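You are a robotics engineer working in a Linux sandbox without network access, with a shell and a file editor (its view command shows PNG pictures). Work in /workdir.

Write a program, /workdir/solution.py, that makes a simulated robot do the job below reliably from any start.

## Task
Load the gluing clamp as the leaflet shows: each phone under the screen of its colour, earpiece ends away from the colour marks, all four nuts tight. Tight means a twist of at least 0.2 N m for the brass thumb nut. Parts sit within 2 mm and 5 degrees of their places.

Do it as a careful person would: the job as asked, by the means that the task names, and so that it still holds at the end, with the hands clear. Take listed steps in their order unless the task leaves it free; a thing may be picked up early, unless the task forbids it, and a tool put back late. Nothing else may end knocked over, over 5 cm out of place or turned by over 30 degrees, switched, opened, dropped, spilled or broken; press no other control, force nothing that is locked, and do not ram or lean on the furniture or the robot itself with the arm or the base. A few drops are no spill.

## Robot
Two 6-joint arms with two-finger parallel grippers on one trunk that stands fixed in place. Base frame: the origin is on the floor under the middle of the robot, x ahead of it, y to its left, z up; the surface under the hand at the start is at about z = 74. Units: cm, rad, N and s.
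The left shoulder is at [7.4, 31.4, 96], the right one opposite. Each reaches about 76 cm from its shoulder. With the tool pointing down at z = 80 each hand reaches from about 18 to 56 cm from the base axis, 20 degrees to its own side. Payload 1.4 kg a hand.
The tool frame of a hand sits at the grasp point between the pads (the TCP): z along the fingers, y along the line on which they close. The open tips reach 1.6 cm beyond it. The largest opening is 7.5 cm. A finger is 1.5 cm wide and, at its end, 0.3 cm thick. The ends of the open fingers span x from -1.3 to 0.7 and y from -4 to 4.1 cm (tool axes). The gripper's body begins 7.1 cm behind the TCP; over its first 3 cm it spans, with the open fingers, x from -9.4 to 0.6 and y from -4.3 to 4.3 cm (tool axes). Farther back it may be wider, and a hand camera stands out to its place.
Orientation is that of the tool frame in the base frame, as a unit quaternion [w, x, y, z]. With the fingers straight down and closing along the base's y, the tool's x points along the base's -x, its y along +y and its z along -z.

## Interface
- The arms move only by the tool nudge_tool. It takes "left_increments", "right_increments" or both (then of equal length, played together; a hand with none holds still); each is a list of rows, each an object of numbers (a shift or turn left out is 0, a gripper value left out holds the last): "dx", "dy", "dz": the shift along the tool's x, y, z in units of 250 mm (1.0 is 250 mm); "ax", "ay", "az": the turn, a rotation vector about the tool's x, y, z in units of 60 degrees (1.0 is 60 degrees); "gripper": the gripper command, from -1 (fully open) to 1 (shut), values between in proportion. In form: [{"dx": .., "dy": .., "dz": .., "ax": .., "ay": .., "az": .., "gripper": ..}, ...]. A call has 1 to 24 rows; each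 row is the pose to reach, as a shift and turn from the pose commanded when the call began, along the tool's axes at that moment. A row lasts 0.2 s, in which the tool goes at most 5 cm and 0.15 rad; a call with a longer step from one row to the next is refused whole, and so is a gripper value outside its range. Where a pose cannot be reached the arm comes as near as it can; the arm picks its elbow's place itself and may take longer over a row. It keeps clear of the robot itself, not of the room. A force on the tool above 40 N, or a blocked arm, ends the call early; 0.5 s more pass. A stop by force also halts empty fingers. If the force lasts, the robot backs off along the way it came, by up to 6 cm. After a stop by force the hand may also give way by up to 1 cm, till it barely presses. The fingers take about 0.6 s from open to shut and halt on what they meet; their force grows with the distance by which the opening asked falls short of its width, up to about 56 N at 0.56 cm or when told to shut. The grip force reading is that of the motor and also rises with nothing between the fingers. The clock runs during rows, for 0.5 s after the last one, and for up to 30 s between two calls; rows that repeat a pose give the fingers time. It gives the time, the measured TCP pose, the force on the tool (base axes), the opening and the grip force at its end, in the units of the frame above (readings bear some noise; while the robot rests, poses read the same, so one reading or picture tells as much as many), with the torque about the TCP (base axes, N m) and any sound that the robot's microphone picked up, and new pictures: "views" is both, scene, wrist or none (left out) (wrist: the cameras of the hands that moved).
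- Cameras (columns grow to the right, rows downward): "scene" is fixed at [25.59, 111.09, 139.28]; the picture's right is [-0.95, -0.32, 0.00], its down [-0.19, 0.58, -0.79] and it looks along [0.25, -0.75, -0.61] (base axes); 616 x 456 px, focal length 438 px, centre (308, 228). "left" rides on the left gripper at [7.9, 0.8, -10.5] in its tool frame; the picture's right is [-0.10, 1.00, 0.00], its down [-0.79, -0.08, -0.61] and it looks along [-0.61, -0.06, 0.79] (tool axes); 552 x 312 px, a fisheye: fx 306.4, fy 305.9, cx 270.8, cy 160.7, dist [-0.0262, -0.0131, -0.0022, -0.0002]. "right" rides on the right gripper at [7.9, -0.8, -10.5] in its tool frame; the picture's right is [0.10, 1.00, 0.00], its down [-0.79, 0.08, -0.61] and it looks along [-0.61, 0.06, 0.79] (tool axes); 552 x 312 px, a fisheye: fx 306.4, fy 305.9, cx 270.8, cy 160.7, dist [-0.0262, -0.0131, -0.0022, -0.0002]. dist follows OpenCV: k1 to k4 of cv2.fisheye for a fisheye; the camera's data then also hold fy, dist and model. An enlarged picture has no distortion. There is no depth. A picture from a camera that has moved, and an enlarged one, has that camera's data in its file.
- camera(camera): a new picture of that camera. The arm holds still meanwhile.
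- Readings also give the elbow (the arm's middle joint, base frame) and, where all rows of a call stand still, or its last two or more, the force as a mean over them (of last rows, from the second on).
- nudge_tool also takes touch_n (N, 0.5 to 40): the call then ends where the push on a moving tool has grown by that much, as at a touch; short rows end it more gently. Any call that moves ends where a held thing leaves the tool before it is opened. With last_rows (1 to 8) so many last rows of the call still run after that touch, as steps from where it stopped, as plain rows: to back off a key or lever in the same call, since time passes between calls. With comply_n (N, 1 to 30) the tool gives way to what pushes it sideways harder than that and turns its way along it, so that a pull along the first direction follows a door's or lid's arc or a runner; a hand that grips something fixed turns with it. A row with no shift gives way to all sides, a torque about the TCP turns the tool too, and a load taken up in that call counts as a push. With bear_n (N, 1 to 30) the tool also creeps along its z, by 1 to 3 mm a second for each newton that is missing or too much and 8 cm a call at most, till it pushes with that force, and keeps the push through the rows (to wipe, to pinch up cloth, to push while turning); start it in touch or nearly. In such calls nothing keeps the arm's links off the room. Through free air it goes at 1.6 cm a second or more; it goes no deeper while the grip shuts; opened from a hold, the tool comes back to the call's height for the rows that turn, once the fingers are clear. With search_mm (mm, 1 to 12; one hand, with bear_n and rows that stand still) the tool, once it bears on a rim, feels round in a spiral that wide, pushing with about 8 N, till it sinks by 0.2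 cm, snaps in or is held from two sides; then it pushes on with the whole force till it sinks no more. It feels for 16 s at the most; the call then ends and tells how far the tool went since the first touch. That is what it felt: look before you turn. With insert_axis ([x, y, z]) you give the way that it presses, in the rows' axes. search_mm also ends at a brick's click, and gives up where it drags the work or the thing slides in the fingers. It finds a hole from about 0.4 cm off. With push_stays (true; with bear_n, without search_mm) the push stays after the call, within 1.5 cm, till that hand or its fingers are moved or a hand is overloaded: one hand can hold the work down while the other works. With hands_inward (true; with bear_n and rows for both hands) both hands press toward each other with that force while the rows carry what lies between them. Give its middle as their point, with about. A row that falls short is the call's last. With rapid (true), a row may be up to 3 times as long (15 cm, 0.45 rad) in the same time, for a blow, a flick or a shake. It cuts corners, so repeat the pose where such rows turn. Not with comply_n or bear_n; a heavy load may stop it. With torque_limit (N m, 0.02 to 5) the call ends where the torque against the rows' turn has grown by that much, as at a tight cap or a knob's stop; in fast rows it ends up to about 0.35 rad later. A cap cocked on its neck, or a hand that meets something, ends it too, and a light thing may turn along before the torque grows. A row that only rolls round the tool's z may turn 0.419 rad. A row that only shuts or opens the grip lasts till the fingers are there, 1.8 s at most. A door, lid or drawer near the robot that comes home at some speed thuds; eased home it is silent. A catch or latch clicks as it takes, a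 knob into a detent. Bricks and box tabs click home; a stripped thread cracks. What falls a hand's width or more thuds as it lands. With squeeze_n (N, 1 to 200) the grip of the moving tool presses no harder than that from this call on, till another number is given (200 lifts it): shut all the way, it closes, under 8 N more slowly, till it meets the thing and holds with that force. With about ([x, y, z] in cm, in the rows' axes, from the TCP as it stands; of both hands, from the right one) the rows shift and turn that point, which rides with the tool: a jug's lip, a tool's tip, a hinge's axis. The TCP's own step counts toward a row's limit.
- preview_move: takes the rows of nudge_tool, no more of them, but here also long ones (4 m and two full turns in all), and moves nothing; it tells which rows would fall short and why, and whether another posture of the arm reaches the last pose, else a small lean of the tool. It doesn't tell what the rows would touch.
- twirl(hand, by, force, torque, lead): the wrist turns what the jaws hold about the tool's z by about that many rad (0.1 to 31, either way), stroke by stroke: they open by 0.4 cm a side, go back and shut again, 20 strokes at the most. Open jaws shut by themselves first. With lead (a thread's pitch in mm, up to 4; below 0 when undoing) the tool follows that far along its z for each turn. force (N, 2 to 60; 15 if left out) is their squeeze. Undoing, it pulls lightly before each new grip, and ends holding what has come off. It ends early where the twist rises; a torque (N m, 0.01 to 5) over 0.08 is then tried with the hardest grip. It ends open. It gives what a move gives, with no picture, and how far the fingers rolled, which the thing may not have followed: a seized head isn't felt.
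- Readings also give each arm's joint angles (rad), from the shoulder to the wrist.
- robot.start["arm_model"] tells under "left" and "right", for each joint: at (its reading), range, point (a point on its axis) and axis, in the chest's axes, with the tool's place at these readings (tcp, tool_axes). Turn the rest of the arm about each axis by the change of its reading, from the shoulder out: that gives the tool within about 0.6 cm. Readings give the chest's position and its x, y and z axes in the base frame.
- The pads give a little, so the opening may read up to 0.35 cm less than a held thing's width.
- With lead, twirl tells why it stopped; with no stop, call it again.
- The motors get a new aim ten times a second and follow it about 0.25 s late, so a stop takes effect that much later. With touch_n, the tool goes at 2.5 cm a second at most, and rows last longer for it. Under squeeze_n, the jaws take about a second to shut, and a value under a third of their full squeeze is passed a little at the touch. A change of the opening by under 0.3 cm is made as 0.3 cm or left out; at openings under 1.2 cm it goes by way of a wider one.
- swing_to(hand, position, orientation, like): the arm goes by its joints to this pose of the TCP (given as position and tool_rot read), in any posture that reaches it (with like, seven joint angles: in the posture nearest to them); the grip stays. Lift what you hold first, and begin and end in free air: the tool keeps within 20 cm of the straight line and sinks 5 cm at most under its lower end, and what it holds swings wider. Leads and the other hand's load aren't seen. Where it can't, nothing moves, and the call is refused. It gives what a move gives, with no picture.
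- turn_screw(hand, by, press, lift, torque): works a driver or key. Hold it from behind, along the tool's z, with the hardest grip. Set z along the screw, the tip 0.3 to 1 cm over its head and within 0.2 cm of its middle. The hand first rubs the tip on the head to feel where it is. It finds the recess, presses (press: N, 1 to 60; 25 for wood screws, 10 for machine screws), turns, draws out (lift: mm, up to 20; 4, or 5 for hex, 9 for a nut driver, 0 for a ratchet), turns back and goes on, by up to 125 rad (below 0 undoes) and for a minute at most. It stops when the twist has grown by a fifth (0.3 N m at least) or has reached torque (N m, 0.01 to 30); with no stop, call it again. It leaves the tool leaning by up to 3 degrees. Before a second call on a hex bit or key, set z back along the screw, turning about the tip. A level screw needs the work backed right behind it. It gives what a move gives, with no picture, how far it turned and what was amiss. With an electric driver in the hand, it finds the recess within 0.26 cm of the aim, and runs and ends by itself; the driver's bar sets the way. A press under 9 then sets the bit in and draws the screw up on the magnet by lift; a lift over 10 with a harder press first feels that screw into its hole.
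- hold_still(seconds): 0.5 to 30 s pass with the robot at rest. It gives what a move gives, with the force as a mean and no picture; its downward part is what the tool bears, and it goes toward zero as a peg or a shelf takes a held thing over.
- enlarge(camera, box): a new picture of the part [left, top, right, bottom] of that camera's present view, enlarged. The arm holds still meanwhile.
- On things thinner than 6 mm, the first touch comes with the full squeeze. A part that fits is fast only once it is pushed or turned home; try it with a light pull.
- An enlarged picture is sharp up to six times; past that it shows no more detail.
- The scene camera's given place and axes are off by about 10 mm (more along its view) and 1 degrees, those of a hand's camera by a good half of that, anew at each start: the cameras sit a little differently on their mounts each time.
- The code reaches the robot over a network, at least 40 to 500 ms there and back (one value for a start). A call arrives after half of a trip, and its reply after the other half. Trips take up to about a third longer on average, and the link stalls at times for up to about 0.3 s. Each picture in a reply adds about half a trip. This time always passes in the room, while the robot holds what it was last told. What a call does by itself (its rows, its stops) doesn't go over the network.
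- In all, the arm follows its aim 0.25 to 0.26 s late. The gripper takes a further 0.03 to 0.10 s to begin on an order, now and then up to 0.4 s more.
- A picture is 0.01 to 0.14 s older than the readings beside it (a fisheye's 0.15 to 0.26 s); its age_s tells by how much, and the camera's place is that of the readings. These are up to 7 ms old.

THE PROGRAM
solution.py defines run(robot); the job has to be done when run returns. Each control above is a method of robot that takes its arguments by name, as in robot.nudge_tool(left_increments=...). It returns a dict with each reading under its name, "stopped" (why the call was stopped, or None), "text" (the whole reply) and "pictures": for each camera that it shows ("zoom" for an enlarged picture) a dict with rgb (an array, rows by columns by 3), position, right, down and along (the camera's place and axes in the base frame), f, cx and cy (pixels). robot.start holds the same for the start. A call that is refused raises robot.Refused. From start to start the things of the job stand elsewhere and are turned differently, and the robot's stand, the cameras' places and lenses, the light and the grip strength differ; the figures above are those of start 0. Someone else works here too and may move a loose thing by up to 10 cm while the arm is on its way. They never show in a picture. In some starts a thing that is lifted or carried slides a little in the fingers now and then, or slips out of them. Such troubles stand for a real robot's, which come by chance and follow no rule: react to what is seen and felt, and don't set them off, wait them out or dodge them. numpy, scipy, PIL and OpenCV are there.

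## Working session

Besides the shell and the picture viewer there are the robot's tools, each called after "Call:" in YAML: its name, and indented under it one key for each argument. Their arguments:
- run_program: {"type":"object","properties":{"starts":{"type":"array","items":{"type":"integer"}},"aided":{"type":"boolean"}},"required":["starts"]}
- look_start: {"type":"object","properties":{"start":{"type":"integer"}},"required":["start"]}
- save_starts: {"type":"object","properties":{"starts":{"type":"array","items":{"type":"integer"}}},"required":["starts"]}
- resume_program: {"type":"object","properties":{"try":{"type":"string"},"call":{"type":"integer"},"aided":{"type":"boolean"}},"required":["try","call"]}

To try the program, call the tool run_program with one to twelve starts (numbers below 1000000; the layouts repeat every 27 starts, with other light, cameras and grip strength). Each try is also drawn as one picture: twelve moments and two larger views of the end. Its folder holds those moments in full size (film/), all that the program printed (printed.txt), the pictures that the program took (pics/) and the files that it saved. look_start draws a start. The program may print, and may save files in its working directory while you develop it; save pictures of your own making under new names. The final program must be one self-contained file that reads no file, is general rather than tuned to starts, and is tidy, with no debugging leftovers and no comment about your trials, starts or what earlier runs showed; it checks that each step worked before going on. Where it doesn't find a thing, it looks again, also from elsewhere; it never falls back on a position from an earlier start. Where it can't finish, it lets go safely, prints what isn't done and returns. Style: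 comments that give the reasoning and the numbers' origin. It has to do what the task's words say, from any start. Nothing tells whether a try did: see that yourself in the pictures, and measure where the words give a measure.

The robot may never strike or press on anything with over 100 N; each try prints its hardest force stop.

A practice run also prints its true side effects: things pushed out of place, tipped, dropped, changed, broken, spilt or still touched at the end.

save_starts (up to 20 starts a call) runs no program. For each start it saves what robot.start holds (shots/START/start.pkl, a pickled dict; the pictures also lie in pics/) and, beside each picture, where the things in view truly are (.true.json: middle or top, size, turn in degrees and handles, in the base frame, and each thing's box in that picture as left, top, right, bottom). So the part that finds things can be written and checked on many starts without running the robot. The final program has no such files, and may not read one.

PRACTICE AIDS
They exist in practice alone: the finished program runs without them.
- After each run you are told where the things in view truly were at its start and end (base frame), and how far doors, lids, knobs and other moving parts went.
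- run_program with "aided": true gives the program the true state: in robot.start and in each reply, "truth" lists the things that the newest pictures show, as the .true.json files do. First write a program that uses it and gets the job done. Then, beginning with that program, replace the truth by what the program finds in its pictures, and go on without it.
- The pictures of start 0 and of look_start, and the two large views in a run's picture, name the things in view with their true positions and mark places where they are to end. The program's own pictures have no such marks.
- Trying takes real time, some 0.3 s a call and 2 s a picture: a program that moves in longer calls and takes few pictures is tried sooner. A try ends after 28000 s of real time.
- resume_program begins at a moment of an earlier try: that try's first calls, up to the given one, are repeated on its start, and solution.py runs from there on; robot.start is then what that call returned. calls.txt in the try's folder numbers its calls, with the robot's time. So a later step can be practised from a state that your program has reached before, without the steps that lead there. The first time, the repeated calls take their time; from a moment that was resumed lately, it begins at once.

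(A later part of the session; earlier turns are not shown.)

```bash
cd /workdir && cat src/70_hands.py
```

```text
# ---------------------------------------------------------------- moving the parts

SQUEEZE = {'phone': 20, 'screen': 12, 'pad': 6, 'platen': 20, 'bar': 50, 'nut': 20}
CLOSE_UP = (115, 0, 427, 312)  # the square of the fisheye's picture round the fingers
TILTS = np.array([0, 8, 16, 23, 29, 34, 39]) * DEG  # beyond these the camera sees a flat part almost edge on
STEEP_TILTS = np.r_[TILTS, 43 * DEG, 47 * DEG]  # at 53 degrees it would be as low as the fingertips


def cost_of(way):
    return way[0]


def pinch(depth, along, yaw, tilt):
    """The tool's pose in a part's frame, with the tips that far under its top face and ahead of its middle."""
    return shift(z=-depth) @ turn(z=yaw) @ shift(along) @ tool_axes(0, tilt) @ shift(*-TIP)


def nut_pinch(depth, yaw, tilt):
    """The pads reach 1.3 cm ahead of the tips when upright, and less the more they tilt.

    Tilted back, as for a nut that has tipped over, the hand swings about the middle of the nut's rim.
    """
    ahead = max(tilt, 0)
    return flat(0, 0, -0.45, yaw) @ turn(y=ahead - tilt) @ pinch(depth - 0.45, -0.55 + 0.6 * ahead, 0, ahead)


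@lru_cache
def pinches(shape):
    """Ways to hold a part across its width, each with a cost, cheapest first."""
    if shape is NUT:
        ways = [(tilt ** 2, nut_pinch(1.1, yaw, tilt))
                for tilt in np.r_[STEEP_TILTS, np.arange(-60, 0, 10) * DEG] for yaw in np.arange(0, 360, 15) * DEG]
    elif shape is BAR:
        # Tilted, and held toward its far end, a bar shows the hole in that end between the fingers.
        ways = [(((tilt - 0.28) / 0.15) ** 2 + ((along - 3) / 2) ** 2, pinch(0.9, along, yaw, tilt))
                for tilt in TILTS[2:5] for along in range(1, 5) for yaw in (0, np.pi)]
    else:
        # A hold a little short of the middle lets the camera see both ends.
        ways = [((tilt / 0.5) ** 2 + ((along + 1.3 - tilt) / 2.4) ** 2, pinch(shape.thick, along, yaw, tilt))
                for tilt in TILTS for along in np.arange(-4.3, 4.3, 0.5) for yaw in (0, np.pi)]
    return sorted(ways, key=cost_of)


@lru_cache
def shoves(shape):
    """Ways to push a part over the mat: the fingertips' way, and the part's pose after each cm, in its frame.

    The part slides along the force, and turns by the force's moment over the square of its friction's
    mean lever. Within 0.4 rad of a side's normal the fingers do not slip.
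    """
    (a, b), ways = shape.half, []
    spots = [((a, 1), (1, 0)), ((a, 0), (1, 0)), ((a - 1.2, b), (0, 1)), ((a - 3, b), (0, 1)), ((0, b), (0, 1))]
    for point, normal in {(tuple(np.multiply(p, s)), tuple(np.multiply(n, s))) for p, n in spots for s in CORNERS}:
        point, normal = np.r_[point, 0], np.r_[normal, 0]
        for aside in (-0.4, 0, 0.4):
            force = -rot((0, 0, aside)) @ normal
            spin = np.cross(point, force) / (0.65 * norm(shape.half)) ** 2
            step = flat(*np.r_[force, spin[2]] / norm(force + np.cross(spin, point)))
            poses = [np.linalg.matrix_power(step, n) for n in (0, *range(11))]
            ways.append(([point + 1.3 * normal] + [apply(T, point + 0.25 * normal) for T in poses[1:]], poses))
    return ways


def slips(shape, held, tipped):
    """Poses in the tool frame that a held part may have slid to, or also sunk or tipped to."""
    up = unit(held[:3, 2] * (1, 0, 1))
    along = np.cross((0, 1, 0), up)
    centred = pose(held[:3, 3] * (1, 0, 1), rot(np.cross(held[:3, 2], up)) @ held[:3, :3])
    pivot, most = (apply(centred, (0, 0, -0.45)), 0.5) if shape is NUT else (TIP, 0.25)
    changes = [(0, 0), (0.4, 0), (-0.4, 0)] + [(0, share * most) for share in (-1, -0.7, -0.35, 0.35, 0.7, 1)]
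    return [shift(*pivot) @ turn(y=tip) @ shift(*u * along + w * up - pivot) @ centred
            for u in (-1.2, -0.6, -0.25, 0, 0.25, 0.6, 1.2) for w, tip in (changes if tipped else changes[:1])]


def rolled(T, angle):
    """A bar's holes take the studs' tips even when it is rolled, which gains 0.45 cm of reach a degree."""
    return T @ shift(z=-0.75) @ turn(x=angle) @ shift(z=0.75)


def span(shape):
    """The usual opening to go round a part: there is little room for the wide ones beside the studs."""
    return 2 * shape.half[1] + {NUT: 2.4, BAR: 1.6}.get(shape, 0.9)


def aside(shape, miss):
    """The level part of a miss in the bed's axes. A bar's place along its length is seen much less well."""
    return norm(miss[:2] * (1, 0.4 if shape is BAR else 1))


class Hands(Bench):
    """Picks parts up and lays them down."""

    def __init__(self, robot):
        super().__init__(robot)
        self.load = None  # the arm, the thing in its hand and where that lay
        self.attempt, self.failed = None, []  # the tool's pose in the step at hand, and in those that went wrong

    def pose_cost(self, arm, T, opening, obstacles):
        """How awkward a tool pose is; infinite where it is out of reach or runs into something."""
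        slack = arm.slack(arm.solve(lifted(T, 1)))
        room = min(obstacles.room(T, opening), arm.headroom(T, opening)) if slack > 0 else -1
        if room < -0.15:
            return np.inf
        # Poses like those that failed are shunned, so that the same failure is not met for ever.
        shunned = sum(np.exp(-norm(gap(T, other) / np.repeat((1.5, 0.25), 3)) ** 2) for other in self.failed)
        return 3 * ramp(room, 0.7, -0.15) ** 2 + 1.5 * ramp(slack, 0.3, 0) ** 2 + 2 * shunned

    def endings(self, arm, shape, goal, hold):
        """Poses that serve as well as the goal, each with a cost."""
        if shape is NUT:
            # Let go on the mat with a lean of up to 0.5 rad, a nut falls upright; the hand then tilts less.
            hand, on_mat = hold @ turn(y=np.pi), goal[2, 3] < self.level + 5
            tilt = np.arcsin(hand[2, 0])
            lean = np.clip(tilt, -0.55, TILTS[-1] if on_mat else np.pi) - tilt
            upright = flat(*goal[:3, 3], arm.bearing(goal[:3, 3]))
            return [(abs(by) / 2 + abs(lean), upright @ turn(z=by) @ turn(y=-lean) @ turn(z=-heading(hand)))
                    for by in (0, -0.7, 0.7, -1.4, 1.4) if on_mat or not lean]
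        rolls = np.arange(-10, 11) * DEG if shape is BAR else [0]
        return [((roll / 0.06) ** 2, rolled(goal @ turn(z=yaw), roll))
                for yaw in np.arange(0, 2 * np.pi, shape.period) for roll in sorted(rolls, key=abs)]

    def best_hold(self, arm, thing, start, goal):
        """The cheapest (cost, hold, end pose) to take a thing from a pose, or from anywhere, to another; or None."""
        shape, obstacles, best = thing.shape, self.obstacles(thing), (np.inf,)
        for cost, hold in pinches(shape):
            if cost > best[0]:
                break
            if start is not None:
                ground = apply(start, shape.solids[0].vertices)[:, 2].min() - 0.5 * (shape is NUT)
                if apply(start @ hold, fingertips(span(shape)))[:, 2].min() < max(ground, self.level - 0.1) - 0.3:
                    continue
                cost += self.pose_cost(arm, start @ hold, span(shape), obstacles)
                if shape is NUT:
                    # The hand should follow a tipped nut only half way, and close along its level diameter.
                    cost += (np.pi - slope(start @ hold)) ** 2 + ((start @ hold)[2, 1] / 0.3) ** 2
            for extra, T in self.endings(arm, shape, goal, hold):
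                if cost + extra < best[0]:
                    total = cost + extra + self.pose_cost(arm, T @ hold, span(shape), obstacles)
                    best = min(best, (total, hold, T), key=cost_of)
        return best if best[0] < np.inf else None

    def opening_for(self, thing, T):
        """The opening with the least risk that a finger comes down on the part's edge, or on a neighbour."""
        width, obstacles = 2 * thing.shape.half[1], self.obstacles(thing)
        return min(np.arange(min(span(thing.shape) + 0.6, 7.5), width + 0.75, -0.3).round(1),
                   key=lambda opening: np.exp((width - opening) / 0.6) + np.exp(-obstacles.room(T, opening) / 0.3))

    def approach(self, arm, thing, hold):
        """Looks at a thing from over the hold. False where it lies too differently for the plan."""
        planned, back, self.attempt = thing.T, min(1, thing.shape.half[0] / 6), thing.T @ hold
        opening = self.opening_for(thing, self.attempt)
        self.travel(arm, arm.within_reach(lifted(planned @ hold @ shift(back, 0, -1.5), 3)), opening=opening)
        picture, room = arm.look(), min(self.obstacles(thing).room(self.attempt, opening), 0.7)
        if not self.spot(picture, thing, 13):
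            self.attempt = None
            self.lose(thing)
            raise Trouble(f'the {thing.shape.name} was not where it had been seen')
        if thing.misses:
            # A finger may have met a neighbour that lies nearer than it seemed from afar.
            self.spot_round(picture, thing)
            note('room', room, self.obstacles(thing).room(thing.T @ hold, opening), opening)  # dev
            if self.obstacles(thing).room(thing.T @ hold, opening) < room - 0.25:
                return False
        d = gap(planned, thing.T)
        return norm(d[:3]) < 1.2 and norm(d[3:]) < (0.25 if thing.shape is NUT else 0.12)

    def stacked(self, thing):
        """Whether a thing lies on a wider one, which fingertips that reach past it would pinch instead."""
        return thing.shape.kind in ('screen', 'pad') and self.bed.covers(thing.T[:3, 3])

    def unsettle(self, thing):
        """Doubts the part under a thing, so that it is laid bare and checked again."""
        under = [t for t in self.things if t.seat is not None and t.covers(thing.T[:3, 3])]
        if under:
            note('UNSETTLE', thing.shape.name)  # dev
            max(under, key=lambda t: t.T[2, 3]).seat = None

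    def offset(self, arm, thing, hold):
        """Looks at the thing between the open fingers, and tells how far these are from the hold."""
        before = thing.T
        if not self.spot(arm.look(CLOSE_UP), thing, 1.5) or norm(gap(before, thing.T)[3:]) > 0.25:
            raise Trouble(f'the {thing.shape.name} does not lie between the fingers as planned')
        return (arm.T @ inv(hold) - thing.T)[:3, 3]

    def down_to_part(self, arm, thing, hold):
        """Lowers the open fingers round a flat part; returns their height over the hold."""
        back = inv(hold)
        arm.line_up(back, thing.T, thing.shape.thick + 1.0, 0.4)
        self.offset(arm, thing, hold)
        arm.line_up(back, thing.T, thing.shape.thick + 1.0, 0.12)
        # Beside a stand or a stack, nothing stops the tips at the right depth, and they overshoot by 0.3 cm.
        aloft = apply(thing.T @ hold, TIP)[2] > self.level + 0.65
        arm.lower((arm.T @ back - thing.T)[2, 3] - 0.2 * aloft - 0.15 * self.stacked(thing))
        return self.offset(arm, thing, hold)[2]

    def down_to_nut(self, arm, nut, hold):
        """The same, but straight down: near the arm's base the shoulder's arc would take a finger through a nut."""
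        drift = np.zeros(3)
        for _ in range(3):
            arm.go(arm.within_reach(lifted(nut.T @ hold, 2.4)), speed=1.5)
            self.offset(arm, nut, hold)
            arm.go(shift(*-drift) @ nut.T @ hold, speed=0.7)
            miss = self.offset(arm, nut, hold)
            note('  down to nut', miss)  # dev
            if norm(miss[:2]) < 0.5:
                return miss[2]
            # The same move misses in the same way.
            drift[:2] += 0.7 * miss[:2]
        raise Trouble('the fingers do not get round a nut')

    def pick(self, arm, thing, hold):
        shape, self.attempt = thing.shape, thing.T @ hold
        hold = lifted(hold, 0.4 * shape.thick * self.stacked(thing))
        thing.misses += 1
        height = (self.down_to_nut if shape is NUT else self.down_to_part)(arm, thing, hold)
        for _ in range(3):
            # More than the 10 N that friction may feign means that a finger stands on something.
            if height > 0.3 * shape.thick and arm.reply[arm.side + '_ft_force'][2] < 10:
                arm.lower_further(height)
                height = self.offset(arm, thing, hold)[2]
        note('before grip', slope(hold) / DEG, gap(thing.T @ hold, arm.T))  # dev
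        if height > 0.65 * shape.thick:
            raise Trouble(f'the fingers did not get down beside the {shape.name}')
        low = arm.T
        arm.relax()
        # Near full stretch the elbow may slip by a degree as the push ends, and lift the tips over the part.
        if (arm.T - low)[2, 3] + min(height, 0) > 0.25:
            arm.lower((arm.T - low)[2, 3])
        arm.grip(0, SQUEEZE[shape.kind])
        note('gripped', arm.opening, arm.reply[arm.side + '_grip_force'], gap(thing.T @ hold, arm.T))  # dev
        # In the grip a pad is 0.2 cm narrower than at rest, and than the narrowest screen.
        if shape is PAD and self.stacked(thing) and arm.opening > 2 * shape.half[1] - 0.08:
            self.unsettle(thing)
            raise Trouble('the fingers met the screen under a pad')
        if not self.holds(arm, shape):
            raise Trouble(f'the fingers missed the {shape.name}')
        self.load, thing.held, thing.misses = (arm, thing, thing.T), inv(arm.T) @ thing.T, 0
        thing.held[1, 3] = 0
        self.withdraw(arm, 2.5)
        self.spot_held(arm, arm.look(CLOSE_UP), thing, 0.3)

    @staticmethod
    def holds(arm, shape):
        """The opening reads up to 0.35 cm less than a held thing's width, and foam gives more."""
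        return -(0.9 if shape is PAD else 0.45) < arm.opening - 2 * shape.half[1] < 0.2

    def spot_held(self, arm, picture, thing, reach=0.1, needed=True):
        """Refreshes the pose in the hand: a part may slide along the fingers or tip between them."""
        if not self.holds(arm, thing.shape):
            raise Trouble(f'the {thing.shape.name} has left the fingers')
        shape = make_pad(arm.opening + 0.03) if thing.shape is PAD else thing.shape
        thing.T, trust = arm.T @ thing.held, (0.3, 0.3, 0.05, 0.03)
        seen = picture.sight(shape, thing.T, reach, trust)

        def score(sighting):
            # What is held lies midway between the fingers.
            return sighting.share - 0.5 * max(0, abs(apply(inv(arm.T), sighting.T[:3, 3])[1]) - 0.25)
        # A bar's long edges fit wherever it has slid to.
        if score(seen) < 0.75 or shape is BAR:
            tries = [picture.sight(shape, arm.T @ T, 0.3, trust) for T in slips(shape, thing.held, score(seen) < 0.75)]
            # A pose that hides the edges which do not fit is no better for that.
            other = max((s for s in tries if s.count > 0.9 * seen.count), key=score, default=seen)
            seen = other if score(other) > score(seen) + 0.05 else seen
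        note('  held', seen.share, seen.colour, seen.count, gap(thing.T, seen.T), np.sqrt(np.diag(seen.spread))[:3])  # dev
        shown(picture, thing.shape, seen)  # dev
        if seen.share > 0.5:
            thing.T, thing.held = seen.T, inv(arm.T) @ seen.T
        elif needed:
            raise Trouble(f'the {shape.name} is not made out in the fingers')

    def carry(self, arm, thing, goal):
        """As low as clears everything, and by a lane before the bed, so that a slip does no harm."""
        held = thing.held
        start, obstacles = arm.T @ held, self.obstacles(thing)
        (_, a, _), (_, b, _) = (apply(inv(self.bed.T), T[:3, 3]) for T in (start, goal))
        lane = []
        if thing.shape not in (BAR, NUT) and abs(b) < 16 < abs(a):
            lane = [apply(self.bed.T, (u, v, 0))[:2] for u, v in ((-14, np.sign(a) * 21), (-14, b / 2), (-5, 0.7 * b))]
        here, there, top = start[:2, 3], goal[:2, 3], max(start[2, 3], goal[2, 3] + 2.3)
        routes = [[(*p, z) for p in (here, *lane, there)] for z in top + np.arange(0, 8, 1.5)]
        if thing.shape is NUT and top > start[2, 3] + 4:
            # From high up a nut could bounce off the table, so it rises only just before the bed.
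            foot, low = apply(self.bed.T, (-13, b, 0))[:2], start[2, 3] + 0.5
            routes.insert(0, [(*here, low), (*foot, low), (*foot, top), (*there, top)])
        for first, *rest in routes:
            stops = [pose(first, start[:3, :3]), *(pose(p, goal[:3, :3]) for p in rest), lifted(goal, 2.3)]
            stops = [arm.within_reach(T @ inv(held)) for T in stops]
            way = [arm.true(q) for q in arm.rows_through(stops, 1.5)]
            if all(thing.shape.solids[0].clearance(apply(inv(T @ held), obstacles.points)).min() > 0.9
                   and obstacles.room(T, round(arm.opening, 1)) > 0.1 for T in way):
                break
        note('carry at', first[2], rest[-1][2])  # dev
        try:
            arm.go(*stops)
        finally:
            thing.T = arm.T @ held

    def release(self, arm, thing):
        arm.grip(span(thing.shape))
        self.load = None

    @staticmethod
    def withdraw(arm, height=4):
        arm.go(arm.within_reach(lifted(arm.T, height)), speed=1.5)

    def set_down(self, arm, thing, goal):
        """Lays the held thing down where a few millimetres do not matter."""
        self.carry(arm, thing, goal)
        self.spot_held(arm, arm.look(CLOSE_UP), thing, needed=False)
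        arm.line_up(thing.held, goal, 1.0, 0.2)
        arm.lower((arm.T @ thing.held - goal)[2, 3] + 0.15)
        arm.relax()
        thing.T = arm.T @ thing.held
        self.release(arm, thing)
        self.spot(arm.look(CLOSE_UP), thing, 1.5)
        note('set down', gap(goal, thing.T) * [1, 1, 1, 57, 57, 57])  # dev
        self.withdraw(arm)

    def miss(self, arm, thing, end):
        """How far the held thing is from a pose in the bed's frame; both are measured in one picture."""
        picture = arm.look(CLOSE_UP)
        self.spot_held(arm, picture, thing)
        if not (self.spot_bed(picture) or self.spot_bed(arm.look())):
            raise Trouble('the bed is not made out')
        miss = gap(end, inv(self.bed.T) @ thing.T)
        note('miss', miss * [1, 1, 1, 57, 57, 57])  # dev
        return miss

    def hover(self, arm, thing, end, miss):
        """Lines the held thing up over its place; returns its height over it."""
        for _ in range(3):
            if not arm.line_up(thing.held, self.bed.T @ end, 1.0, 0.05):
                break
            miss = self.miss(arm, thing, end)
        return miss[2]

    def lay(self, arm, thing, end):
        """Lands a flat part, anew till it is within the play of its nest."""
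        if thing.shape is PAD:
            # Foam creeps 0.05 cm away from the arm as it is let go.
            end = shift(-0.05) @ end
        miss = self.miss(arm, thing, end)
        if thing.shape.kind == 'screen':
            # Tips that stand out under a screen meet the phone's rim first; it drops the rest.
            end = lifted(end, max(0, -apply(inv(thing.held), TIP)[2] - thing.shape.thick))
        for attempt in range(7):
            arm.lower(self.hover(arm, thing, end, miss))
            miss = self.miss(arm, thing, end)
            if miss[2] > 0.1 and norm(miss[:2]) < 0.2:
                arm.lower_further(0.4)
                miss = self.miss(arm, thing, end)
            low = arm.T
            arm.ease()
            note('eased', gap(low, arm.T)[:3])  # dev
            if (miss[2] < 0.3 and norm(miss[:2]) < 0.08 + 0.012 * attempt and abs(miss[5]) < 0.02
                    and norm((arm.T - low)[:2, 3]) < 0.15):
                return
        raise Trouble(f'the {thing.shape.name} does not land in its place')

    def work_down(self, arm, thing, end, height, depth):
        """Lowers a bar or a nut to that depth under the studs' tips, with a wiggle wherever it hangs."""
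        idle = 0
        while idle < 2:
            before, step = arm.T, min(max(height, 0) + 0.9, height + depth)
            arm.lower(step)
            if (before - arm.T)[2, 3] < step - 0.3 or idle:
                arm.wiggle(0.9 + 0.7 * idle if thing.shape is BAR else 0.6 + 0.3 * idle)
            miss = self.miss(arm, thing, end)
            # One end of a bar may hang while the other goes down; 0.02 rad of its slope is noise.
            last, height = height, miss[2] + (thing.shape is BAR) * STUD_V * max(0, abs(miss[3]) - 0.02)
            if aside(thing.shape, miss) > 0.9:
                break
            if height < 0.3 - depth:
                return height
            idle = idle + 1 if height > min(last, 0) - 0.3 else 0
        self.withdraw(arm, 1 - miss[2])

    def thread(self, arm, thing, end, seat):
        """Brings a bar or a nut from the studs' tips at `end` down to its seat."""
        depth = (end - seat)[2, 3]
        # The distance from the camera is the least sure, so the studs are felt for to either side of it.
        # A bar's far hole looks 0.2 cm nearer than it is, and a tilted hand that bears on a stud slides ahead.
        steps = np.array([0, 1, -1, 0, 2, -2, 1, -1])
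        for offset in 0.25 * steps - 0.2 if thing.shape is BAR else -0.3 * steps[:6] - 0.05:
            ahead = unit((inv(self.bed.T) @ arm.T)[:3, 0] * (-1, -1, 0))
            aim = shift(*offset * ahead) @ end
            miss = self.miss(arm, thing, aim)
            if np.pi - slope(thing.held) > STEEP_TILTS[-1] + 2 * DEG:
                raise Trouble(f'the {thing.shape.name} has tipped in the fingers')
            height = self.hover(arm, thing, aim, miss)
            height = self.work_down(arm, thing, end, height, min(depth, 1.7))
            if height is not None and thing.shape is BAR:
                height = self.work_down(arm, thing, end, height, depth - 0.15)
            if height is not None:
                return arm.relax()
        raise Trouble(f'the {thing.shape.name} does not go onto its studs')

    def put(self, arm, thing, end, seat):
        """Lands the held thing at `end`, from where it goes to its seat; both are in the bed's frame."""
        self.carry(arm, thing, self.bed.T @ end)
        self.attempt = self.bed.T @ end @ inv(thing.held)
        if thing.shape is BAR:
            # From here the bed may prove a centimetre farther off than planned, which asks for more of a roll.
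            self.miss(arm, thing, end)
            ends = [rolled(end, by * DEG) for by in sorted(range(-4, 5), key=abs)]
            end = max((T for T in ends if slope(T) < 11.5 * DEG),
                      key=lambda T: min(arm.slack(arm.solve(lifted(self.bed.T @ T @ inv(thing.held), 1))), 0))
            note('rolled', slope(end) / DEG)  # dev
        if thing.shape in (BAR, NUT):
            self.thread(arm, thing, end, seat)
        else:
            self.lay(arm, thing, end)
        self.release(arm, thing)
        thing.T = self.bed.T @ like(thing.shape, seat, end)
        self.check(arm.look(CLOSE_UP), thing, seat)
        self.withdraw(arm)

    def check(self, picture, thing, seat):
        """Enters a thing as in place or not, as the picture shows it."""
        shape, thing.seat = thing.shape, None
        seen = self.spot(picture, thing, 1.5)
        # The bed was last measured from nearby, which serves for a nut.
        if not (seen and (self.spot_bed(picture) or shape is NUT)):
            return False
        place = like(shape, inv(self.bed.T) @ thing.T, seat)
        lean, ease, middle = slope(place), min(thing.doubts, 4), seat
        if shape in (BAR, NUT):
            # The studs hold it in place, if only it is down on them.
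            side, height, angle, most_lean = (0.5, 0.55, 0.03, 0.06) if shape is BAR else (0.5, 0.35, 0.15, 0.15)
        else:
            # Of the 0.2 cm allowed, 0.05 go to the error of this measure. A second try need not be as good.
            side, height, angle, most_lean = 0.11 + 0.01 * ease, 0.13, 0.035, 0.02 if thing.leans < 2 else 0.035
            if shape not in (PAD, PLATEN):
                # A nest or a phone's lips leave 0.05 cm of play, and a part that rides on them leans by 0.018 rad.
                # The edges of these thin parts look 0.05 cm farther off than they are.
                side, most_lean, middle = 0.12 + 0.02 * ease, 0.012, shift(0.05) @ seat
            # Seen at a slant, height and distance trade off; a thing that lies flat settles that.
            guess = self.bed.T @ flat(*place[:2, 3], seat[2, 3], heading(place))
            level = picture.sight(shape, guess, 0.3, LEVEL, self.over(thing))
            note('  free', seen.share, level.share, gap(seat, place) * [1, 1, 1, 57, 57, 57])  # dev
            if level.share > seen.share - 0.06:
                place = inv(self.bed.T) @ level.T
        miss = gap(middle, place)
        note('CHECK', shape.name, gap(seat, place) * [1, 1, 1, 57, 57, 57])  # dev
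        if aside(shape, miss) < side and abs(miss[2]) < height and abs(miss[5]) < angle and lean < most_lean:
            thing.seat = like(shape, seat, place) if shape in (BAR, NUT) else place
        thing.doubts, thing.leans = thing.doubts + (thing.seat is None), thing.leans + (lean > most_lean)
        if shape in (PAD, PLATEN) and lean > most_lean and thing.leans == 2:
            self.unsettle(thing)
            raise Trouble(f'the {shape.name} does not lie flat')
        return thing.seat is not None

    def topple(self, nut):
        """Tips a nut that stands on its rim over onto its hub: the shut fingertips push near the top of its face."""
        arm, obstacles = self.nearer(nut.T[:3, 3]), self.obstacles(nut)

        def way(yaw, tilt):
            axes, face = tool_axes(arm.bearing(nut.T[:3, 3]) + yaw, tilt), unit(nut.T[:3, 2] * (1, 1, 0))
            return [pose(nut.T[:3, 3] + 0.6 * UP + ahead * face) @ axes @ shift(*-TIP) for ahead in (2.8, -1.3)]
        cost, *angles = min((max(self.pose_cost(arm, T, 0, obstacles) for T in way(yaw, tilt)) + abs(yaw) + tilt,
                             yaw, tilt) for yaw in (0, -0.7, 0.7, -1.4, 1.4) for tilt in TILTS)
        if cost == np.inf:
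            raise Trouble('the hand finds no room to tip a nut over')
        self.attempt = way(*angles)[0]
        self.travel(arm, arm.within_reach(lifted(self.attempt, 4)), opening=7.5)
        self.spot(arm.look(), nut, 1.5)
        note('TOPPLE', nut.T[:3, 3], nut.T[:3, 2], cost, *angles)  # dev
        if slope(nut.T) > 1.2:
            start, end = way(*angles)
            arm.grip(0, SQUEEZE['pad'])
            arm.go(arm.within_reach(lifted(start, 3)), start, end, speed=1.0)
            note('toppled', gap(end, arm.T))  # dev
            self.withdraw(arm)
        self.lose(nut)

    def push(self, arm, thing, way, end):
        """Pushes a thing to `end` with the shut fingertips; the way and the end are in its frame."""
        planned, self.attempt = thing.T, thing.T @ way[0]
        self.travel(arm, arm.within_reach(lifted(planned @ pose(UP, way[0][:3, :3]), 3.5)), opening=7.5)
        # From here the thing's height is known in this posture's own errors.
        self.spot(arm.look(), thing, 1.5)
        start = flat(*thing.T[:3, 3], heading(thing.T))
        arm.grip(0, SQUEEZE['pad'])
        arm.go(arm.within_reach(lifted(start @ way[0], 3)))
        arm.line_up(inv(way[0]), start, 1.3, 0.2)
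        arm.lower((arm.T - start @ way[0])[2, 3] - 0.15)
        note('pressing', arm.reply[arm.side + '_ft_force'], gap(start @ way[0], arm.T))  # dev
        thing.T = start @ end
        rows = [arm.solve(start @ T) for T in way[1:]]
        # A slanted finger would ride up over the part unless it pressed down; the part needs about 1.3 N.
        force = 1.3 * unit((start @ (way[-1] - way[0]))[:3, 3]) - UP
        aims = [aim + arm.strain(q, force) for aim, q in zip(arm.lead(rows)[0], rows)]
        arm.play(np.repeat(aims + aims[-1:], 2, axis=0))
        note('dragged', arm.reply[arm.side + '_ft_force'], gap(start @ way[-1], arm.T))  # dev
        arm.go(start @ way[-2], lifted(start @ way[-2], 3), speed=1.5)
        note('predicted', gap(start, thing.T) * [1, 1, 1, 57, 57, 57])  # dev
```

```bash
cd /workdir && cat src/90_job.py src/80_nuts.py
```

```text
# ---------------------------------------------------------------- the job

def leaflet():
    """The leaflet's steps: for each, the parts with their seats in the bed's frame."""
    steps, w = [], 0.0
    for shapes in (PHONE, SCREEN, dict.fromkeys(COLOURS, PAD), dict.fromkeys(COLOURS, PLATEN)):
        w += shapes['gold'].thick
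        steps.append([(shapes[colour], shift(0, NEST_V[colour], w)) for colour in COLOURS])
    steps.append([(BAR, flat(side * STUD_U, 0, w + BAR.thick, np.pi / 2)) for side in (-1, 1)])
    # A nut drops 0.8 cm over a stud's tip before the threads meet.
    steps.append([(NUT, shift(su * STUD_U, sv * STUD_V, STUD_TOP + NUT.thick - 0.8)) for su, sv in CORNERS[::-1]])
    return steps


STEPS = leaflet()
SEATS = [seat for step in STEPS for seat in step]


class Job(Clamp):
    """Decides what to do next from where the things are, so that a mishap is mended like any other state."""

    drawn = 0.0  # how far the bed has been pulled nearer

    def seated(self, shape, seat):
        return next((t for t in self.things
                     if t.shape is shape and t.seat is not None and norm((t.seat - seat)[:2, 3]) < 1), None)

    def next_step(self):
        """The number of the first step that is not done, and its free seats."""
        for number, step in enumerate(STEPS):
            free = [(shape, seat) for shape, seat in step if not self.seated(shape, seat)]
            if free:
                return number, free
        return len(STEPS), []

    def stray(self):
        """The topmost of the things that lie on the bed but not in their place."""
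        return max((t for t in self.things if t.seat is None and self.bed.covers(t.T[:3, 3])),
                   key=lambda t: t.T[2, 3], default=None)

    def seat_for(self, thing, seats):
        return min((seat for shape, seat in seats if shape is thing.shape),
                   key=lambda seat: norm((self.bed.T @ seat - thing.T)[:2, 3]))

    def landing(self, shape, seat):
        """Where the hand has to bring a part: bars and nuts to the studs' tips."""
        return self.bed.T @ (lifted(seat, STUD_TOP + shape.thick - seat[2, 3]) if shape in (BAR, NUT) else seat)

    def clear(self, thing, T, margin):
        """Whether the thing would have that much room all round if it lay at T."""
        points = self.obstacles(thing).points
        return not Thing(thing.shape, T).covers(points[points[:, 2] > T[2, 3] - thing.shape.thick + 0.3], margin).any()

    def free_spots(self, thing):
        """Poses, in groups by preference, to lay a thing down for a new hold: on a bare stand or on the mat."""
        shape = thing.shape
        yaws = np.arange(0, shape.period or 0.1, np.pi / 6)
        if shape not in (BAR, NUT):
            yield [lifted(stand.T, shape.thick) @ turn(z=yaw) for stand in self.stands
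                   for yaw in yaws if abs(np.sin(yaw)) < 0.6]
        # Before the bed, beside it, farther out, and last in any gap of the mat.
        for us, vs in (((-13.5,), (0, 9, -9)), ((-14, -8, -3, 1), (20, -20)), ((-14, -8, -3), (25, -25, 31, -31)),
                       (range(-21, 0, 3), range(-36, 37, 3))):
            yield [self.bed.T @ flat(u, v, shape.thick - BED.thick, yaw) for u in us for v in vs for yaw in yaws]

    def relay(self, thing, seat):
        """The cheapest (cost, arm, hold, spot) to a spot from which the left arm can finish, or None."""
        best, goal = (np.inf,), self.landing(thing.shape, seat)
        arms = [arm for arm in self.arms if self.best_hold(arm, thing, thing.T, thing.T)]
        least = self.best_hold(self.left, thing, None, goal) if arms else None
        for group, spots in enumerate(self.free_spots(thing) if least else ()):
            for spot in spots:
                onward = self.clear(thing, spot, 1.5) and self.best_hold(self.left, thing, spot, goal)
                for arm in arms if onward and onward[0] < best[0] else ():
                    way = self.best_hold(arm, thing, thing.T, spot)
                    if way and way[0] + onward[0] < best[0]:
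                        best = way[0] + onward[0], arm, *way[1:]
            if best[0] < least[0] + (4 if group < 3 else 8):
                break
        return best if best[0] < np.inf else None

    def rake(self, thing):
        """The best (arm, way, end) to push a thing toward where it can be pinched with ease, or None."""
        arm, obstacles = self.nearer(thing.T[:3, 3]), self.obstacles(thing)
        start = flat(*thing.T[:3, 3], heading(thing.T))

        def tool(point, tilt, roll):
            point = apply(start, point - (0, 0, thing.shape.thick - 0.2))
            return pose(point) @ tool_axes(arm.bearing(point), tilt) @ turn(z=roll) @ shift(*-TIP)

        def awkwardness(T):
            # Where there is no hold yet, the nearer the wrist of a tilted one comes, the better.
            wrists = [apply(T @ pinch(0, -3, yaw, TILTS[-1]), -arm.chain.hand) for yaw in (0, np.pi)]
            beyond = norm((wrists - arm.chain.base)[:, :2]).min() - 53
            hold = self.best_hold(arm, thing, T, T) if beyond < 1 else None
            return min(hold[0], 12) if hold else 14 + max(beyond, 0)
        now, best = awkwardness(start), (np.inf, None)
        for points, poses in shoves(thing.shape):
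            # Rolled by a quarter turn, the hand can tilt more and reach 5 cm farther.
            _, sideways, _ = (inv(tool(points[0], 0, 0)) @ start)[:3, :3] @ (points[1] - points[0])
            rolled = [(tilt * DEG, np.copysign(np.pi / 2, sideways)) for tilt in (43, 49, 55)]
            for tilt, roll in [(tilt, 0) for tilt in STEEP_TILTS[2:-1]] + rolled:
                way = [tool(point, tilt, roll) for point in points]
                costs = [self.pose_cost(arm, T, 0, obstacles) for T in way]
                if max(costs[:5]) < 1.5:
                    break
            # A push that is no pull toward the arm may go wrong and take the thing out of reach for good.
            risk = 3 * (1 - unit((way[-1] - way[0])[:2, 3]) @ unit((arm.chain.base - way[0][:3, 3])[:2]))
            for n in range(1, len(way)):
                end = start @ poses[n]
                if max(costs[:n + 1]) == np.inf or not self.clear(thing, end, min(0.8, 0.3 * n - 0.9)):
                    break
                if n % 2 and n > 1:
                    cost = awkwardness(end) + 0.1 * n + 0.2 * max(costs[:n + 1])
                    if cost < now and cost + risk < best[0]:
                        best = cost + risk, (arm, [inv(start) @ T for T in way[:n + 1]], poses[n])
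        return best[1]

    def approach(self, arm, thing, hold):
        """A thing that the fingers keep missing for want of room is pushed to where there is more instead."""
        cramped = thing.misses > 1 and self.obstacles(thing).room(thing.T @ hold, span(thing.shape)) < 0.4
        way = cramped and not self.bed.covers(thing.T[:3, 3]) and self.rake(thing)
        if way:
            thing.misses = 1
            self.shove(thing, *way)
        return not way and super().approach(arm, thing, hold)

    def place(self, thing, seat, hold, end):
        note('PLAN', thing.shape.name, thing.T[:3, 3], 'to', seat[:3, 3], 'hold', hold[:3, 3], 180 - slope(hold) / DEG, 'roll', slope(end) / DEG)  # dev
        end = inv(self.bed.T) @ end
        # A close look may show that a thing on the bed is in its place after all.
        if self.approach(self.left, thing, hold) and not (
                self.bed.covers(thing.T[:3, 3]) and self.check(self.left.look(CLOSE_UP), thing, seat)):
            self.take(self.left, thing, hold)
            self.put(self.left, thing, end, seat)

    def move(self, thing, arm, hold, spot):
        note('RELAY', arm.side, thing.shape.name, thing.T[:3, 3], 'to', spot[:3, 3], heading(spot) / DEG, 'hold', hold[:3, 3], 180 - slope(hold) / DEG)  # dev
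        if self.approach(arm, thing, hold):
            self.take(arm, thing, hold)
            self.set_down(arm, thing, spot)

    def shove(self, thing, arm, way, end):
        note('RAKE', arm.side, thing.shape.name, thing.T[:3, 3], heading(thing.T) / DEG, 'by', gap(thing.T, thing.T @ end) * [1, 1, 1, 57, 57, 57], 'from', apply(way[0], TIP), len(way) - 1, 180 - slope(way[0]) / DEG)  # dev
        planned = thing.T
        self.look_at(thing)
        if norm(gap(planned, thing.T) * (1, 1, 0, 0, 0, 6)) < 1.2:
            self.push(arm, thing, way, end)
            self.look_at(thing)
            if norm((thing.T - planned)[:2, 3]) < 0.25 * norm(end[:2, 3]):
                raise Trouble(f'the {thing.shape.name} does not slide')

    def keep_bed(self, known):
        """The bed's pose from the postures in which it is loaded serves better than one from aside, if they agree."""
        self.move_bed(known if norm((self.bed.T - known)[:3, 3]) < 1.2 and slope(known) < 0.06 else self.bed.T)

    def fell_home(self, seat):
        """Whether a bar that is lost or astray lies in this seat after all, where it may be out of reach."""
        things, known, stray, bar = self.things, self.bed.T, self.stray(), Thing(BAR, self.bed.T @ seat)
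        self.things, bar.seat = [t for t in things if t is not stray or t.shape is not BAR] + [bar], seat
        pictures = self.tour(*self.view_of(apply(known, (-1, 0, 2)), 22, self.random.uniform(-20, 20)))
        seen = pictures and self.spot_bed(pictures[0]) and pictures[0].sight(BAR, bar.T, 0.3, LEVEL)
        found = seen and seen.share > 0.65 and seen.colour > 0.3 and norm((seen.T - bar.T)[:2, 3]) < 0.4
        note('FELL HOME', found, seen and (seen.share, seen.colour))  # dev
        self.things = self.things if found else things
        self.keep_bed(known)
        return found

    def bring_bed_near(self, shape, seat):
        """Pulls the bed, within the 5 cm allowed, if the last bar's place asks for a roll of over 8 degrees."""
        way = self.best_hold(self.left, Thing(shape, None), None, self.landing(shape, seat))
        note('far bar', way and way[0], way and slope(way[2]) / DEG)  # dev
        length = 3.8 if not way else 2.2 if slope(way[2]) > 8.5 * DEG else 0
        if length <= self.drawn:
            return False
        self.draw_bed(length)
        self.drawn = length
        return True

    def next_things(self, free):
        """The things to deal with next, each with its seat, nearest first."""
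        wanted = [t for t in self.things if t.seat is None and any(t.shape is shape for shape, _ in free)]
        # What lies loose on the bed is in the way, and goes first.
        stray = self.stray()
        if stray:
            return [(stray, self.seat_for(stray, free if stray in wanted else SEATS))]
        return [(t, next(seat for shape, seat in free if shape is t.shape))
                for t in sorted(wanted, key=lambda t: norm((t.T - self.bed.T)[:2, 3]))]

    def advance(self, free):
        """Brings one thing to its seat, or else nearer to it."""
        shapes, pairs = [shape for shape, _ in free], self.next_things(free)
        if BAR in shapes and (self.stray() or self.missing([BAR])) and any(self.fell_home(seat) for _, seat in free):
            return
        for thing, _ in pairs:
            if thing.shape is NUT and slope(thing.T) > 1.2:
                return self.topple(thing)
        if shapes == [BAR] and not self.stray() and self.bring_bed_near(*free[0]):
            return
        ways = [(self.best_hold(self.left, t, t.T, self.landing(t.shape, seat)), t, seat)
                for t, seat in pairs if t.shape in shapes]
        # The bar that lies nearer to the bed goes first, to leave room for a pull; what was missed goes last.
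        direct = min(((way[0] + 2 * rank * (t.shape is BAR), t, seat, *way[1:])
                      for rank, (way, t, seat) in enumerate(ways) if way),
                     key=lambda way: way[0] + 2 * way[1].misses, default=(np.inf,))
        note('direct cost', direct[0])  # dev
        # An awkward hold is riskier than a second pick.
        for thing, seat in pairs if direct[0] > 2.5 else ():
            way = self.relay(thing, seat)
            if way and way[0] < direct[0] - 1:
                return self.move(thing, *way[1:])
        if direct[0] < np.inf:
            return self.place(*direct[1:])
        if self.missing(shapes):
            self.search(shapes)
            if self.missing(shapes):
                raise Trouble(f'a {shapes[0].kind} is not found')
            return
        for thing, seat in pairs:
            if not thing.followed:
                # From afar it may have been seen wrongly.
                thing.followed = True
                return self.lose(thing)
            way = not self.bed.covers(thing.T[:3, 3]) and self.rake(thing)
            if way:
                return self.shove(thing, *way)
            thing.followed = False
        raise Trouble(f'no hold is found for the {pairs[0][0].shape.name}')

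    def take(self, arm, thing, hold):
        """Picks a thing up; a screen leaves its stand behind as an obstacle."""
        self.pick(arm, thing, hold)
        stand = Thing(STAND, lifted(self.load[2], -thing.shape.thick))
        if (thing.shape.kind == 'screen' and abs(self.load[2][2, 3] - self.level - thing.shape.top) < 0.4
                and not any(stand.overlaps(other) for other in self.stands)):
            self.stands.append(stand)

    def recover(self):
        """Frees the hands: what is still held goes back to where it lay, what has fallen is looked for."""
        if self.load:
            arm, thing, place = self.load
            try:
                if self.holds(arm, thing.shape):
                    self.withdraw(arm, 2)
                    if thing.shape is NUT:
                        place = min(self.endings(arm, NUT, place, inv(thing.held)), key=cost_of, default=(0, place))[1]
                    self.set_down(arm, thing, place)
            except Trouble as trouble:
                print('While laying it back:', trouble)
        for arm in self.arms:
            with suppress(Trouble):
                if arm.T[2, 3] < self.level + 11:
                    arm.grip(min(arm.opening + 1.2, 7.5))
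                    self.withdraw(arm, self.level + 12 - arm.T[2, 3])
        if self.load:
            thing, self.load = self.load[1], None
            self.lose(thing)

    def out_of_place(self, things, yaw):
        """Those of the things that a view of the bed from that many degrees aside does not show in their seats."""
        # A bar leaves so little of a platen's edges in view that its place is good only to 0.3 cm.
        least, play = (0.25, 0.45) if any(t.shape is BAR and t.seat is not None for t in self.things) else (0.4, 0.25)
        known, off = self.bed.T, []
        for picture in self.tour(*self.view_of(apply(known, (-1, 0, 2)), 22, yaw)):
            for thing in things if self.spot_bed(picture) else ():
                seen = picture.sight(thing.shape, thing.T, 0.3, LEVEL, self.over(thing))
                miss = gap(thing.T, seen.T)
                note('INSPECT', thing.shape.name, seen.share, seen.colour, seen.cover, seen.count, miss * [1, 1, 1, 57, 57, 57])  # dev
                shown(picture, thing.shape, seen)  # dev
                if seen.cover > 0.35 and (seen.share < least or norm(miss[:2]) > play or abs(miss[5]) > 0.05):
                    off.append(thing)
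        self.keep_bed(known)
        return off

    def inspect(self):
        """Looks over the stacks' tops. What three views show out of place loses its seat, and gets a close look."""
        off = [thing for thing in self.things if thing.seat is not None and thing.shape not in (BAR, NUT)
               and not any(t.covers(thing.T[:3, 3], 1) and (t.T - thing.T)[2, 3] > 0.1 for t in self.things)]
        for yaw in (0, 25, -20):
            off = off and self.out_of_place(off, yaw)
        for thing in self.things:
            # Bars and nuts have to come off before anything under them.
            if thing in off or off and thing.shape in (BAR, NUT):
                thing.seat = None

    def work(self):
        """Goes on till every part is in its seat and the nuts are tight."""
        furthest, doubt, failures = 0, False, 0
        for _ in range(140):
            number, free = self.next_step()
            ckpt(self, number)  # dev
            if number == STOP: return  # dev
            if number > furthest:
                furthest, doubt, failures, self.failed = number, True, 0, []
            try:
                self.attempt = None
                if doubt and not self.stray() and not any(thing.turned for thing in self.things):
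                    doubt = False
                    self.inspect()
                elif free:
                    self.advance(free)
                else:
                    return self.tighten()
            except Trouble as trouble:
                failures, doubt = failures + 1, True
                note('TROUBLE', trouble)  # dev
                if failures > MOST: raise  # dev
                if failures > 15:
                    raise
                print('Trying again:', trouble)
                self.failed += [self.attempt] * (self.attempt is not None)
                self.recover()
        raise Trouble('the work does not get on')

    def leave(self):
        """Lets go of everything and takes the hands away."""
        with suppress(Trouble):
            self.recover()
        for arm in self.arms:
            with suppress(Trouble):
                self.park(arm)


def run(robot):
    job = Job(robot)
    try:
        job.survey()
        job.work()
        print('The clamp is loaded and all four nuts are tight.')
    except Trouble as trouble:
        left = [shape.name for shape, seat in SEATS if not job.seated(shape, seat)]
        print(f'Not done: {trouble}. Not in place: {", ".join(left) or "nothing"}; the nuts are not all tight.')
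    finally:
        job.leave()


# ---------------------------------------------------------------- the studs and the nuts

NUT_DOWN = PHONE['gold'].thick + SCREEN['gold'].thick + PAD.thick + PLATEN.thick + BAR.thick + NUT.thick
RUN_DOWN = 29  # rad; at a pitch of 0.125 cm, 0.58 of the 0.75 cm from a stud's first thread to the bar
TIGHT = 0.35  # N m: the 0.2 asked, and room for the error of a twist reckoned from the motors
AJAR = 4.6  # the opening between strokes: 1 cm to either side of a nut


class Clamp(Hands):
    """Works the nuts. The far ones are out of reach of an upright hand, so a tilted one swings round the stud."""

    def __init__(self, robot):
        super().__init__(robot)
        self.home = None  # where the bed stood before it was pulled

    def stroke(self, nut, widest):
        """The hand's tilt, and its headings over the widest clockwise stroke that it can make round the nut."""
        arm, obstacles, ways = self.left, self.obstacles(nut), []
        centre = shift(*apply(self.bed.T, (*nut.seat[:2, 3], NUT_DOWN)))
        yaws = arm.bearing(centre[:3, 3]) + np.arange(12, -13, -1) * 0.125
        for tilt in STEEP_TILTS:
            costs = np.array([self.pose_cost(arm, centre @ nut_pinch(1.15, yaw, tilt), AJAR, obstacles)
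                              for yaw in yaws])
            # The steeper the slant, the less well the camera places the nut.
            steepness = (tilt / 0.45) ** 2 + (tilt / 0.7) ** 6
            for i, j in ((i, j) for i in range(25) for j in range(i + 4, min(i + int(widest / 0.125), 24) + 2)):
                cost = costs[i:j].max() + steepness + abs(i + j - 25) / 50 - 4 * np.log(j - i - 1)
                ways.append((cost, tilt, yaws[i:j]))
        cost, tilt, yaws = min(ways, key=cost_of)
        if cost == np.inf:
            raise Trouble('the hand finds no room to turn a nut')
        note('STROKE', nut.seat[:3, 3], cost, tilt / DEG, (yaws[[0, -1]] - arm.bearing(centre[:3, 3])) / DEG)  # dev
        return tilt, yaws

    @staticmethod
    def grasp(nut, tilt, yaw, lower=0.0):
        """The tips reach past the rim, which is 0.9 cm thick, and stay 0.25 over the bar."""
        return shift(*nut.T[:3, 3]) @ nut_pinch(1.15 + lower, yaw, tilt)

    def spot_nut(self, nut):
        if not (self.spot(self.left.look(CLOSE_UP), nut, 1.5) or self.spot(self.left.look(), nut, 3)):
            # One that has a turn or two of thread cannot have come off.
            if nut.turned < 10:
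                self.withdraw(self.left)
                self.lose(nut)
            raise Trouble('a nut is not made out on its stud')

    def straddle(self, nut, tilt, yaw):
        """Lowers the open fingers round a nut."""
        arm, self.attempt = self.left, self.grasp(nut, tilt, yaw)
        self.travel(arm, arm.within_reach(lifted(self.attempt, 3)), opening=AJAR)
        self.spot_nut(nut)
        arm.go(self.grasp(nut, tilt, yaw), speed=1.0)

    def seize(self, nut, tilt, yaw):
        """Shuts the fingers once a picture shows the nut's rim between the pads."""
        arm = self.left
        for attempt in range(7):
            if attempt:
                arm.hop(arm.joints_for(self.grasp(nut, tilt, yaw)))
            self.spot_nut(nut)
            miss, ease = gap(self.grasp(nut, tilt, yaw), arm.T), 0.03 * attempt
            note('  seize', miss[:3])  # dev
            if norm(miss[:2]) < 0.45 + ease and -0.3 < miss[2] < 0.3 + ease:
                arm.grip(0)
                if self.holds(arm, NUT):
                    return
                arm.grip(AJAR)
        raise Trouble('the fingers miss a nut')

    def swing(self, nut, tilt, yaws, lower=0.0):
        """Swings the hand round a nut; returns the twist against a clockwise turn, the joints' friction included."""
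        arm = self.left
        aims, _ = arm.lead([arm.solve(self.grasp(nut, tilt, yaw, lower)) for yaw in yaws])
        with suppress(Short):
            arm.play(aims + aims[-1:] * 2)
        return arm.reply['left_moment'][2]

    def run_down(self, nut):
        """Screws a nut on to just over the bar: one end pressed alone would lever the other up elevenfold."""
        arm, (tilt, yaws) = self.left, self.stroke(nut, 3.0)
        self.straddle(nut, tilt, yaws[0])
        while True:
            self.seize(nut, tilt, yaws[0])
            # Aimed a little low, the hand sets the threads into each other and follows them.
            twist = self.swing(nut, tilt, yaws[1:], 0.1)
            nut.turned += yaws[0] - yaws[-1]
            note('RUN', nut.turned, twist, nut.T[2, 3] - self.bed.T[2, 3], gap(self.grasp(nut, tilt, yaws[-1]), arm.T)[:3], arm.opening)  # dev
            arm.grip(AJAR)
            if nut.turned > RUN_DOWN - 1 or twist > 0.25:
                return self.withdraw(arm, 3)
            self.swing(nut, tilt, yaws[-2::-1])

    def draw_up(self, nut):
        """Makes one stroke in short steps. Returns the angle at which the nut is tight, infinite if it is not."""
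        arm, (tilt, yaws) = self.left, self.stroke(nut, 2.5)
        self.straddle(nut, tilt, yaws[0])
        # A step with open fingers shows what the joints' own friction adds to the reading.
        friction, yaw, twist = self.swing(nut, tilt, yaws[1:2]), yaws[1], 0.0
        self.seize(nut, tilt, yaw)
        log = []  # dev
        while yaw > yaws[-1] and twist < TIGHT:
            # Once the bar bears, the twist grows by up to 3 N m a rad; only a free nut gets longer steps.
            yaw = max(yaws[-1], yaw - (0.22 if twist < 0.12 and yaws[1] - yaw > 0.25 else 0.11))
            twist = self.swing(nut, tilt, [yaw], 0.05) - np.clip(friction, 0.03, 0.15)
            log.append('%.0f:%.2f' % ((yaws[1] - yaw) / DEG, twist))  # dev
        nut.turned, nut.snug = nut.turned + yaws[1] - yaw, nut.snug or twist >= TIGHT
        note('DRAW', nut.seat[:2, 3], nut.turned, friction, *log, gap(self.grasp(nut, tilt, yaw), arm.T)[:3], arm.opening)  # dev
        arm.grip(AJAR)
        self.withdraw(arm, 3)
        return yaws[1] - yaw if twist >= TIGHT else np.inf

    def draw_round(self, nuts):
        """Draws the nuts up by turns till each has been tight once; returns the most that one had to be turned."""
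        angles = []
        for _ in range(20):
            angles += [self.draw_up(nut) for nut in nuts]
            nuts = [nut for nut, angle in zip(nuts, angles[-len(nuts):]) if angle == np.inf]
            if not nuts:
                return max(angles, default=0)
        raise Trouble('the nuts do not get tight')

    def tighten(self):
        """Each nut eases the others, so in the end all must hold in one round."""
        nuts = sorted((t for t in self.things if t.shape is NUT), key=lambda t: (t.seat[0, 3], -t.seat[1, 3]))
        # The near bar is clamped first: worked at a steep slant, the far nuts would shake loose platens astray.
        for pair in (nuts[:2], nuts[2:]):
            for nut in pair:
                if nut.turned < RUN_DOWN - 1:
                    self.run_down(nut)
                    ckpt(self, 'run down')  # dev
            self.draw_round([nut for nut in pair if not nut.snug])
        # The fingers may turn by 0.4 rad before they bear on the knurl.
        if not any(self.draw_round(nuts) < 0.6 for _ in range(8)):
            raise Trouble('the nuts do not stay tight')

    def pull(self, stud, length):
        """Pinches a stud's tip, given in the bed's frame, and pulls it toward the colour marks."""
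        arm, obstacles, way = self.left, self.obstacles(), -length * unit(self.home[:3, 0] * (1, 1, 0))

        def at(hold):
            return shift(*apply(self.bed.T, stud)) @ hold
        holds = [(tilt, nut_pinch(1.25, arm.bearing(apply(self.bed.T, stud)) + aside, tilt))
                 for tilt in STEEP_TILTS for aside in (0, -0.35, 0.35)]
        # The bed sticks and then jumps, the less the stiffer the arm; that is with the hand well tilted.
        cost, hold = min((((tilt / 0.3 - 2.2) ** 2 + self.pose_cost(arm, at(hold), AJAR, obstacles), hold)
                          for tilt, hold in holds), key=cost_of)
        if cost == np.inf:
            raise Trouble('the hand finds no room to pull the bed')
        self.attempt = at(hold)
        self.travel(arm, arm.within_reach(lifted(at(hold), 3)), opening=AJAR)
        for _ in range(2):
            if not (self.spot_bed(arm.look(CLOSE_UP)) or self.spot_bed(arm.look())):
                raise Trouble('the bed is not made out')
            arm.hop(arm.joints_for(at(hold)))
        arm.grip(0)
        note('PULL', stud, length, 180 - slope(hold) / DEG, gap(at(hold), arm.T)[:3], arm.opening)  # dev
        if arm.opening < 0.25:
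            raise Trouble('the fingers missed a stud')
        arm.drag(way)
        # The bed turns about the stud at its other end, more or less.
        other = shift(stud[0], -stud[1])
        self.move_bed(self.bed.T @ other @ turn(z=length / (2 * stud[1])) @ inv(other))
        arm.grip(AJAR)
        self.withdraw(arm, 3)

    def draw_bed(self, length):
        """Walks the bed about that many cm nearer, and turns it by 8 degrees toward the arm.

        Pulled at one end, it slides under half the force.
        """
        studs = np.array([(-STUD_U, side * STUD_V, STUD_TOP) for side in (1, -1)])
        for _ in range(7):
            # It is always measured from the same place, so that the arm's errors drop out.
            view = self.view_of(apply(self.bed.T if self.home is None else self.home, (-4, 0, 2)), 24, 0)
            if not any(map(self.spot_bed, self.tour(*view))):
                raise Trouble('the bed is not made out')
            self.home = self.bed.T if self.home is None else self.home
            lags = (length + 1.9, length - 1.9) + (apply(inv(self.home) @ self.bed.T, studs) - studs)[:, 0]
            note('LAGS', lags, gap(self.home, self.bed.T) * [1, 1, 1, 57, 57, 57])  # dev
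            # One more jump could take it 2 cm farther.
            if lags.mean() < 0.8:
                return
            self.pull(studs[lags.argmax()], min(lags.max() + 0.5, 2 * lags.mean(), 4))
```

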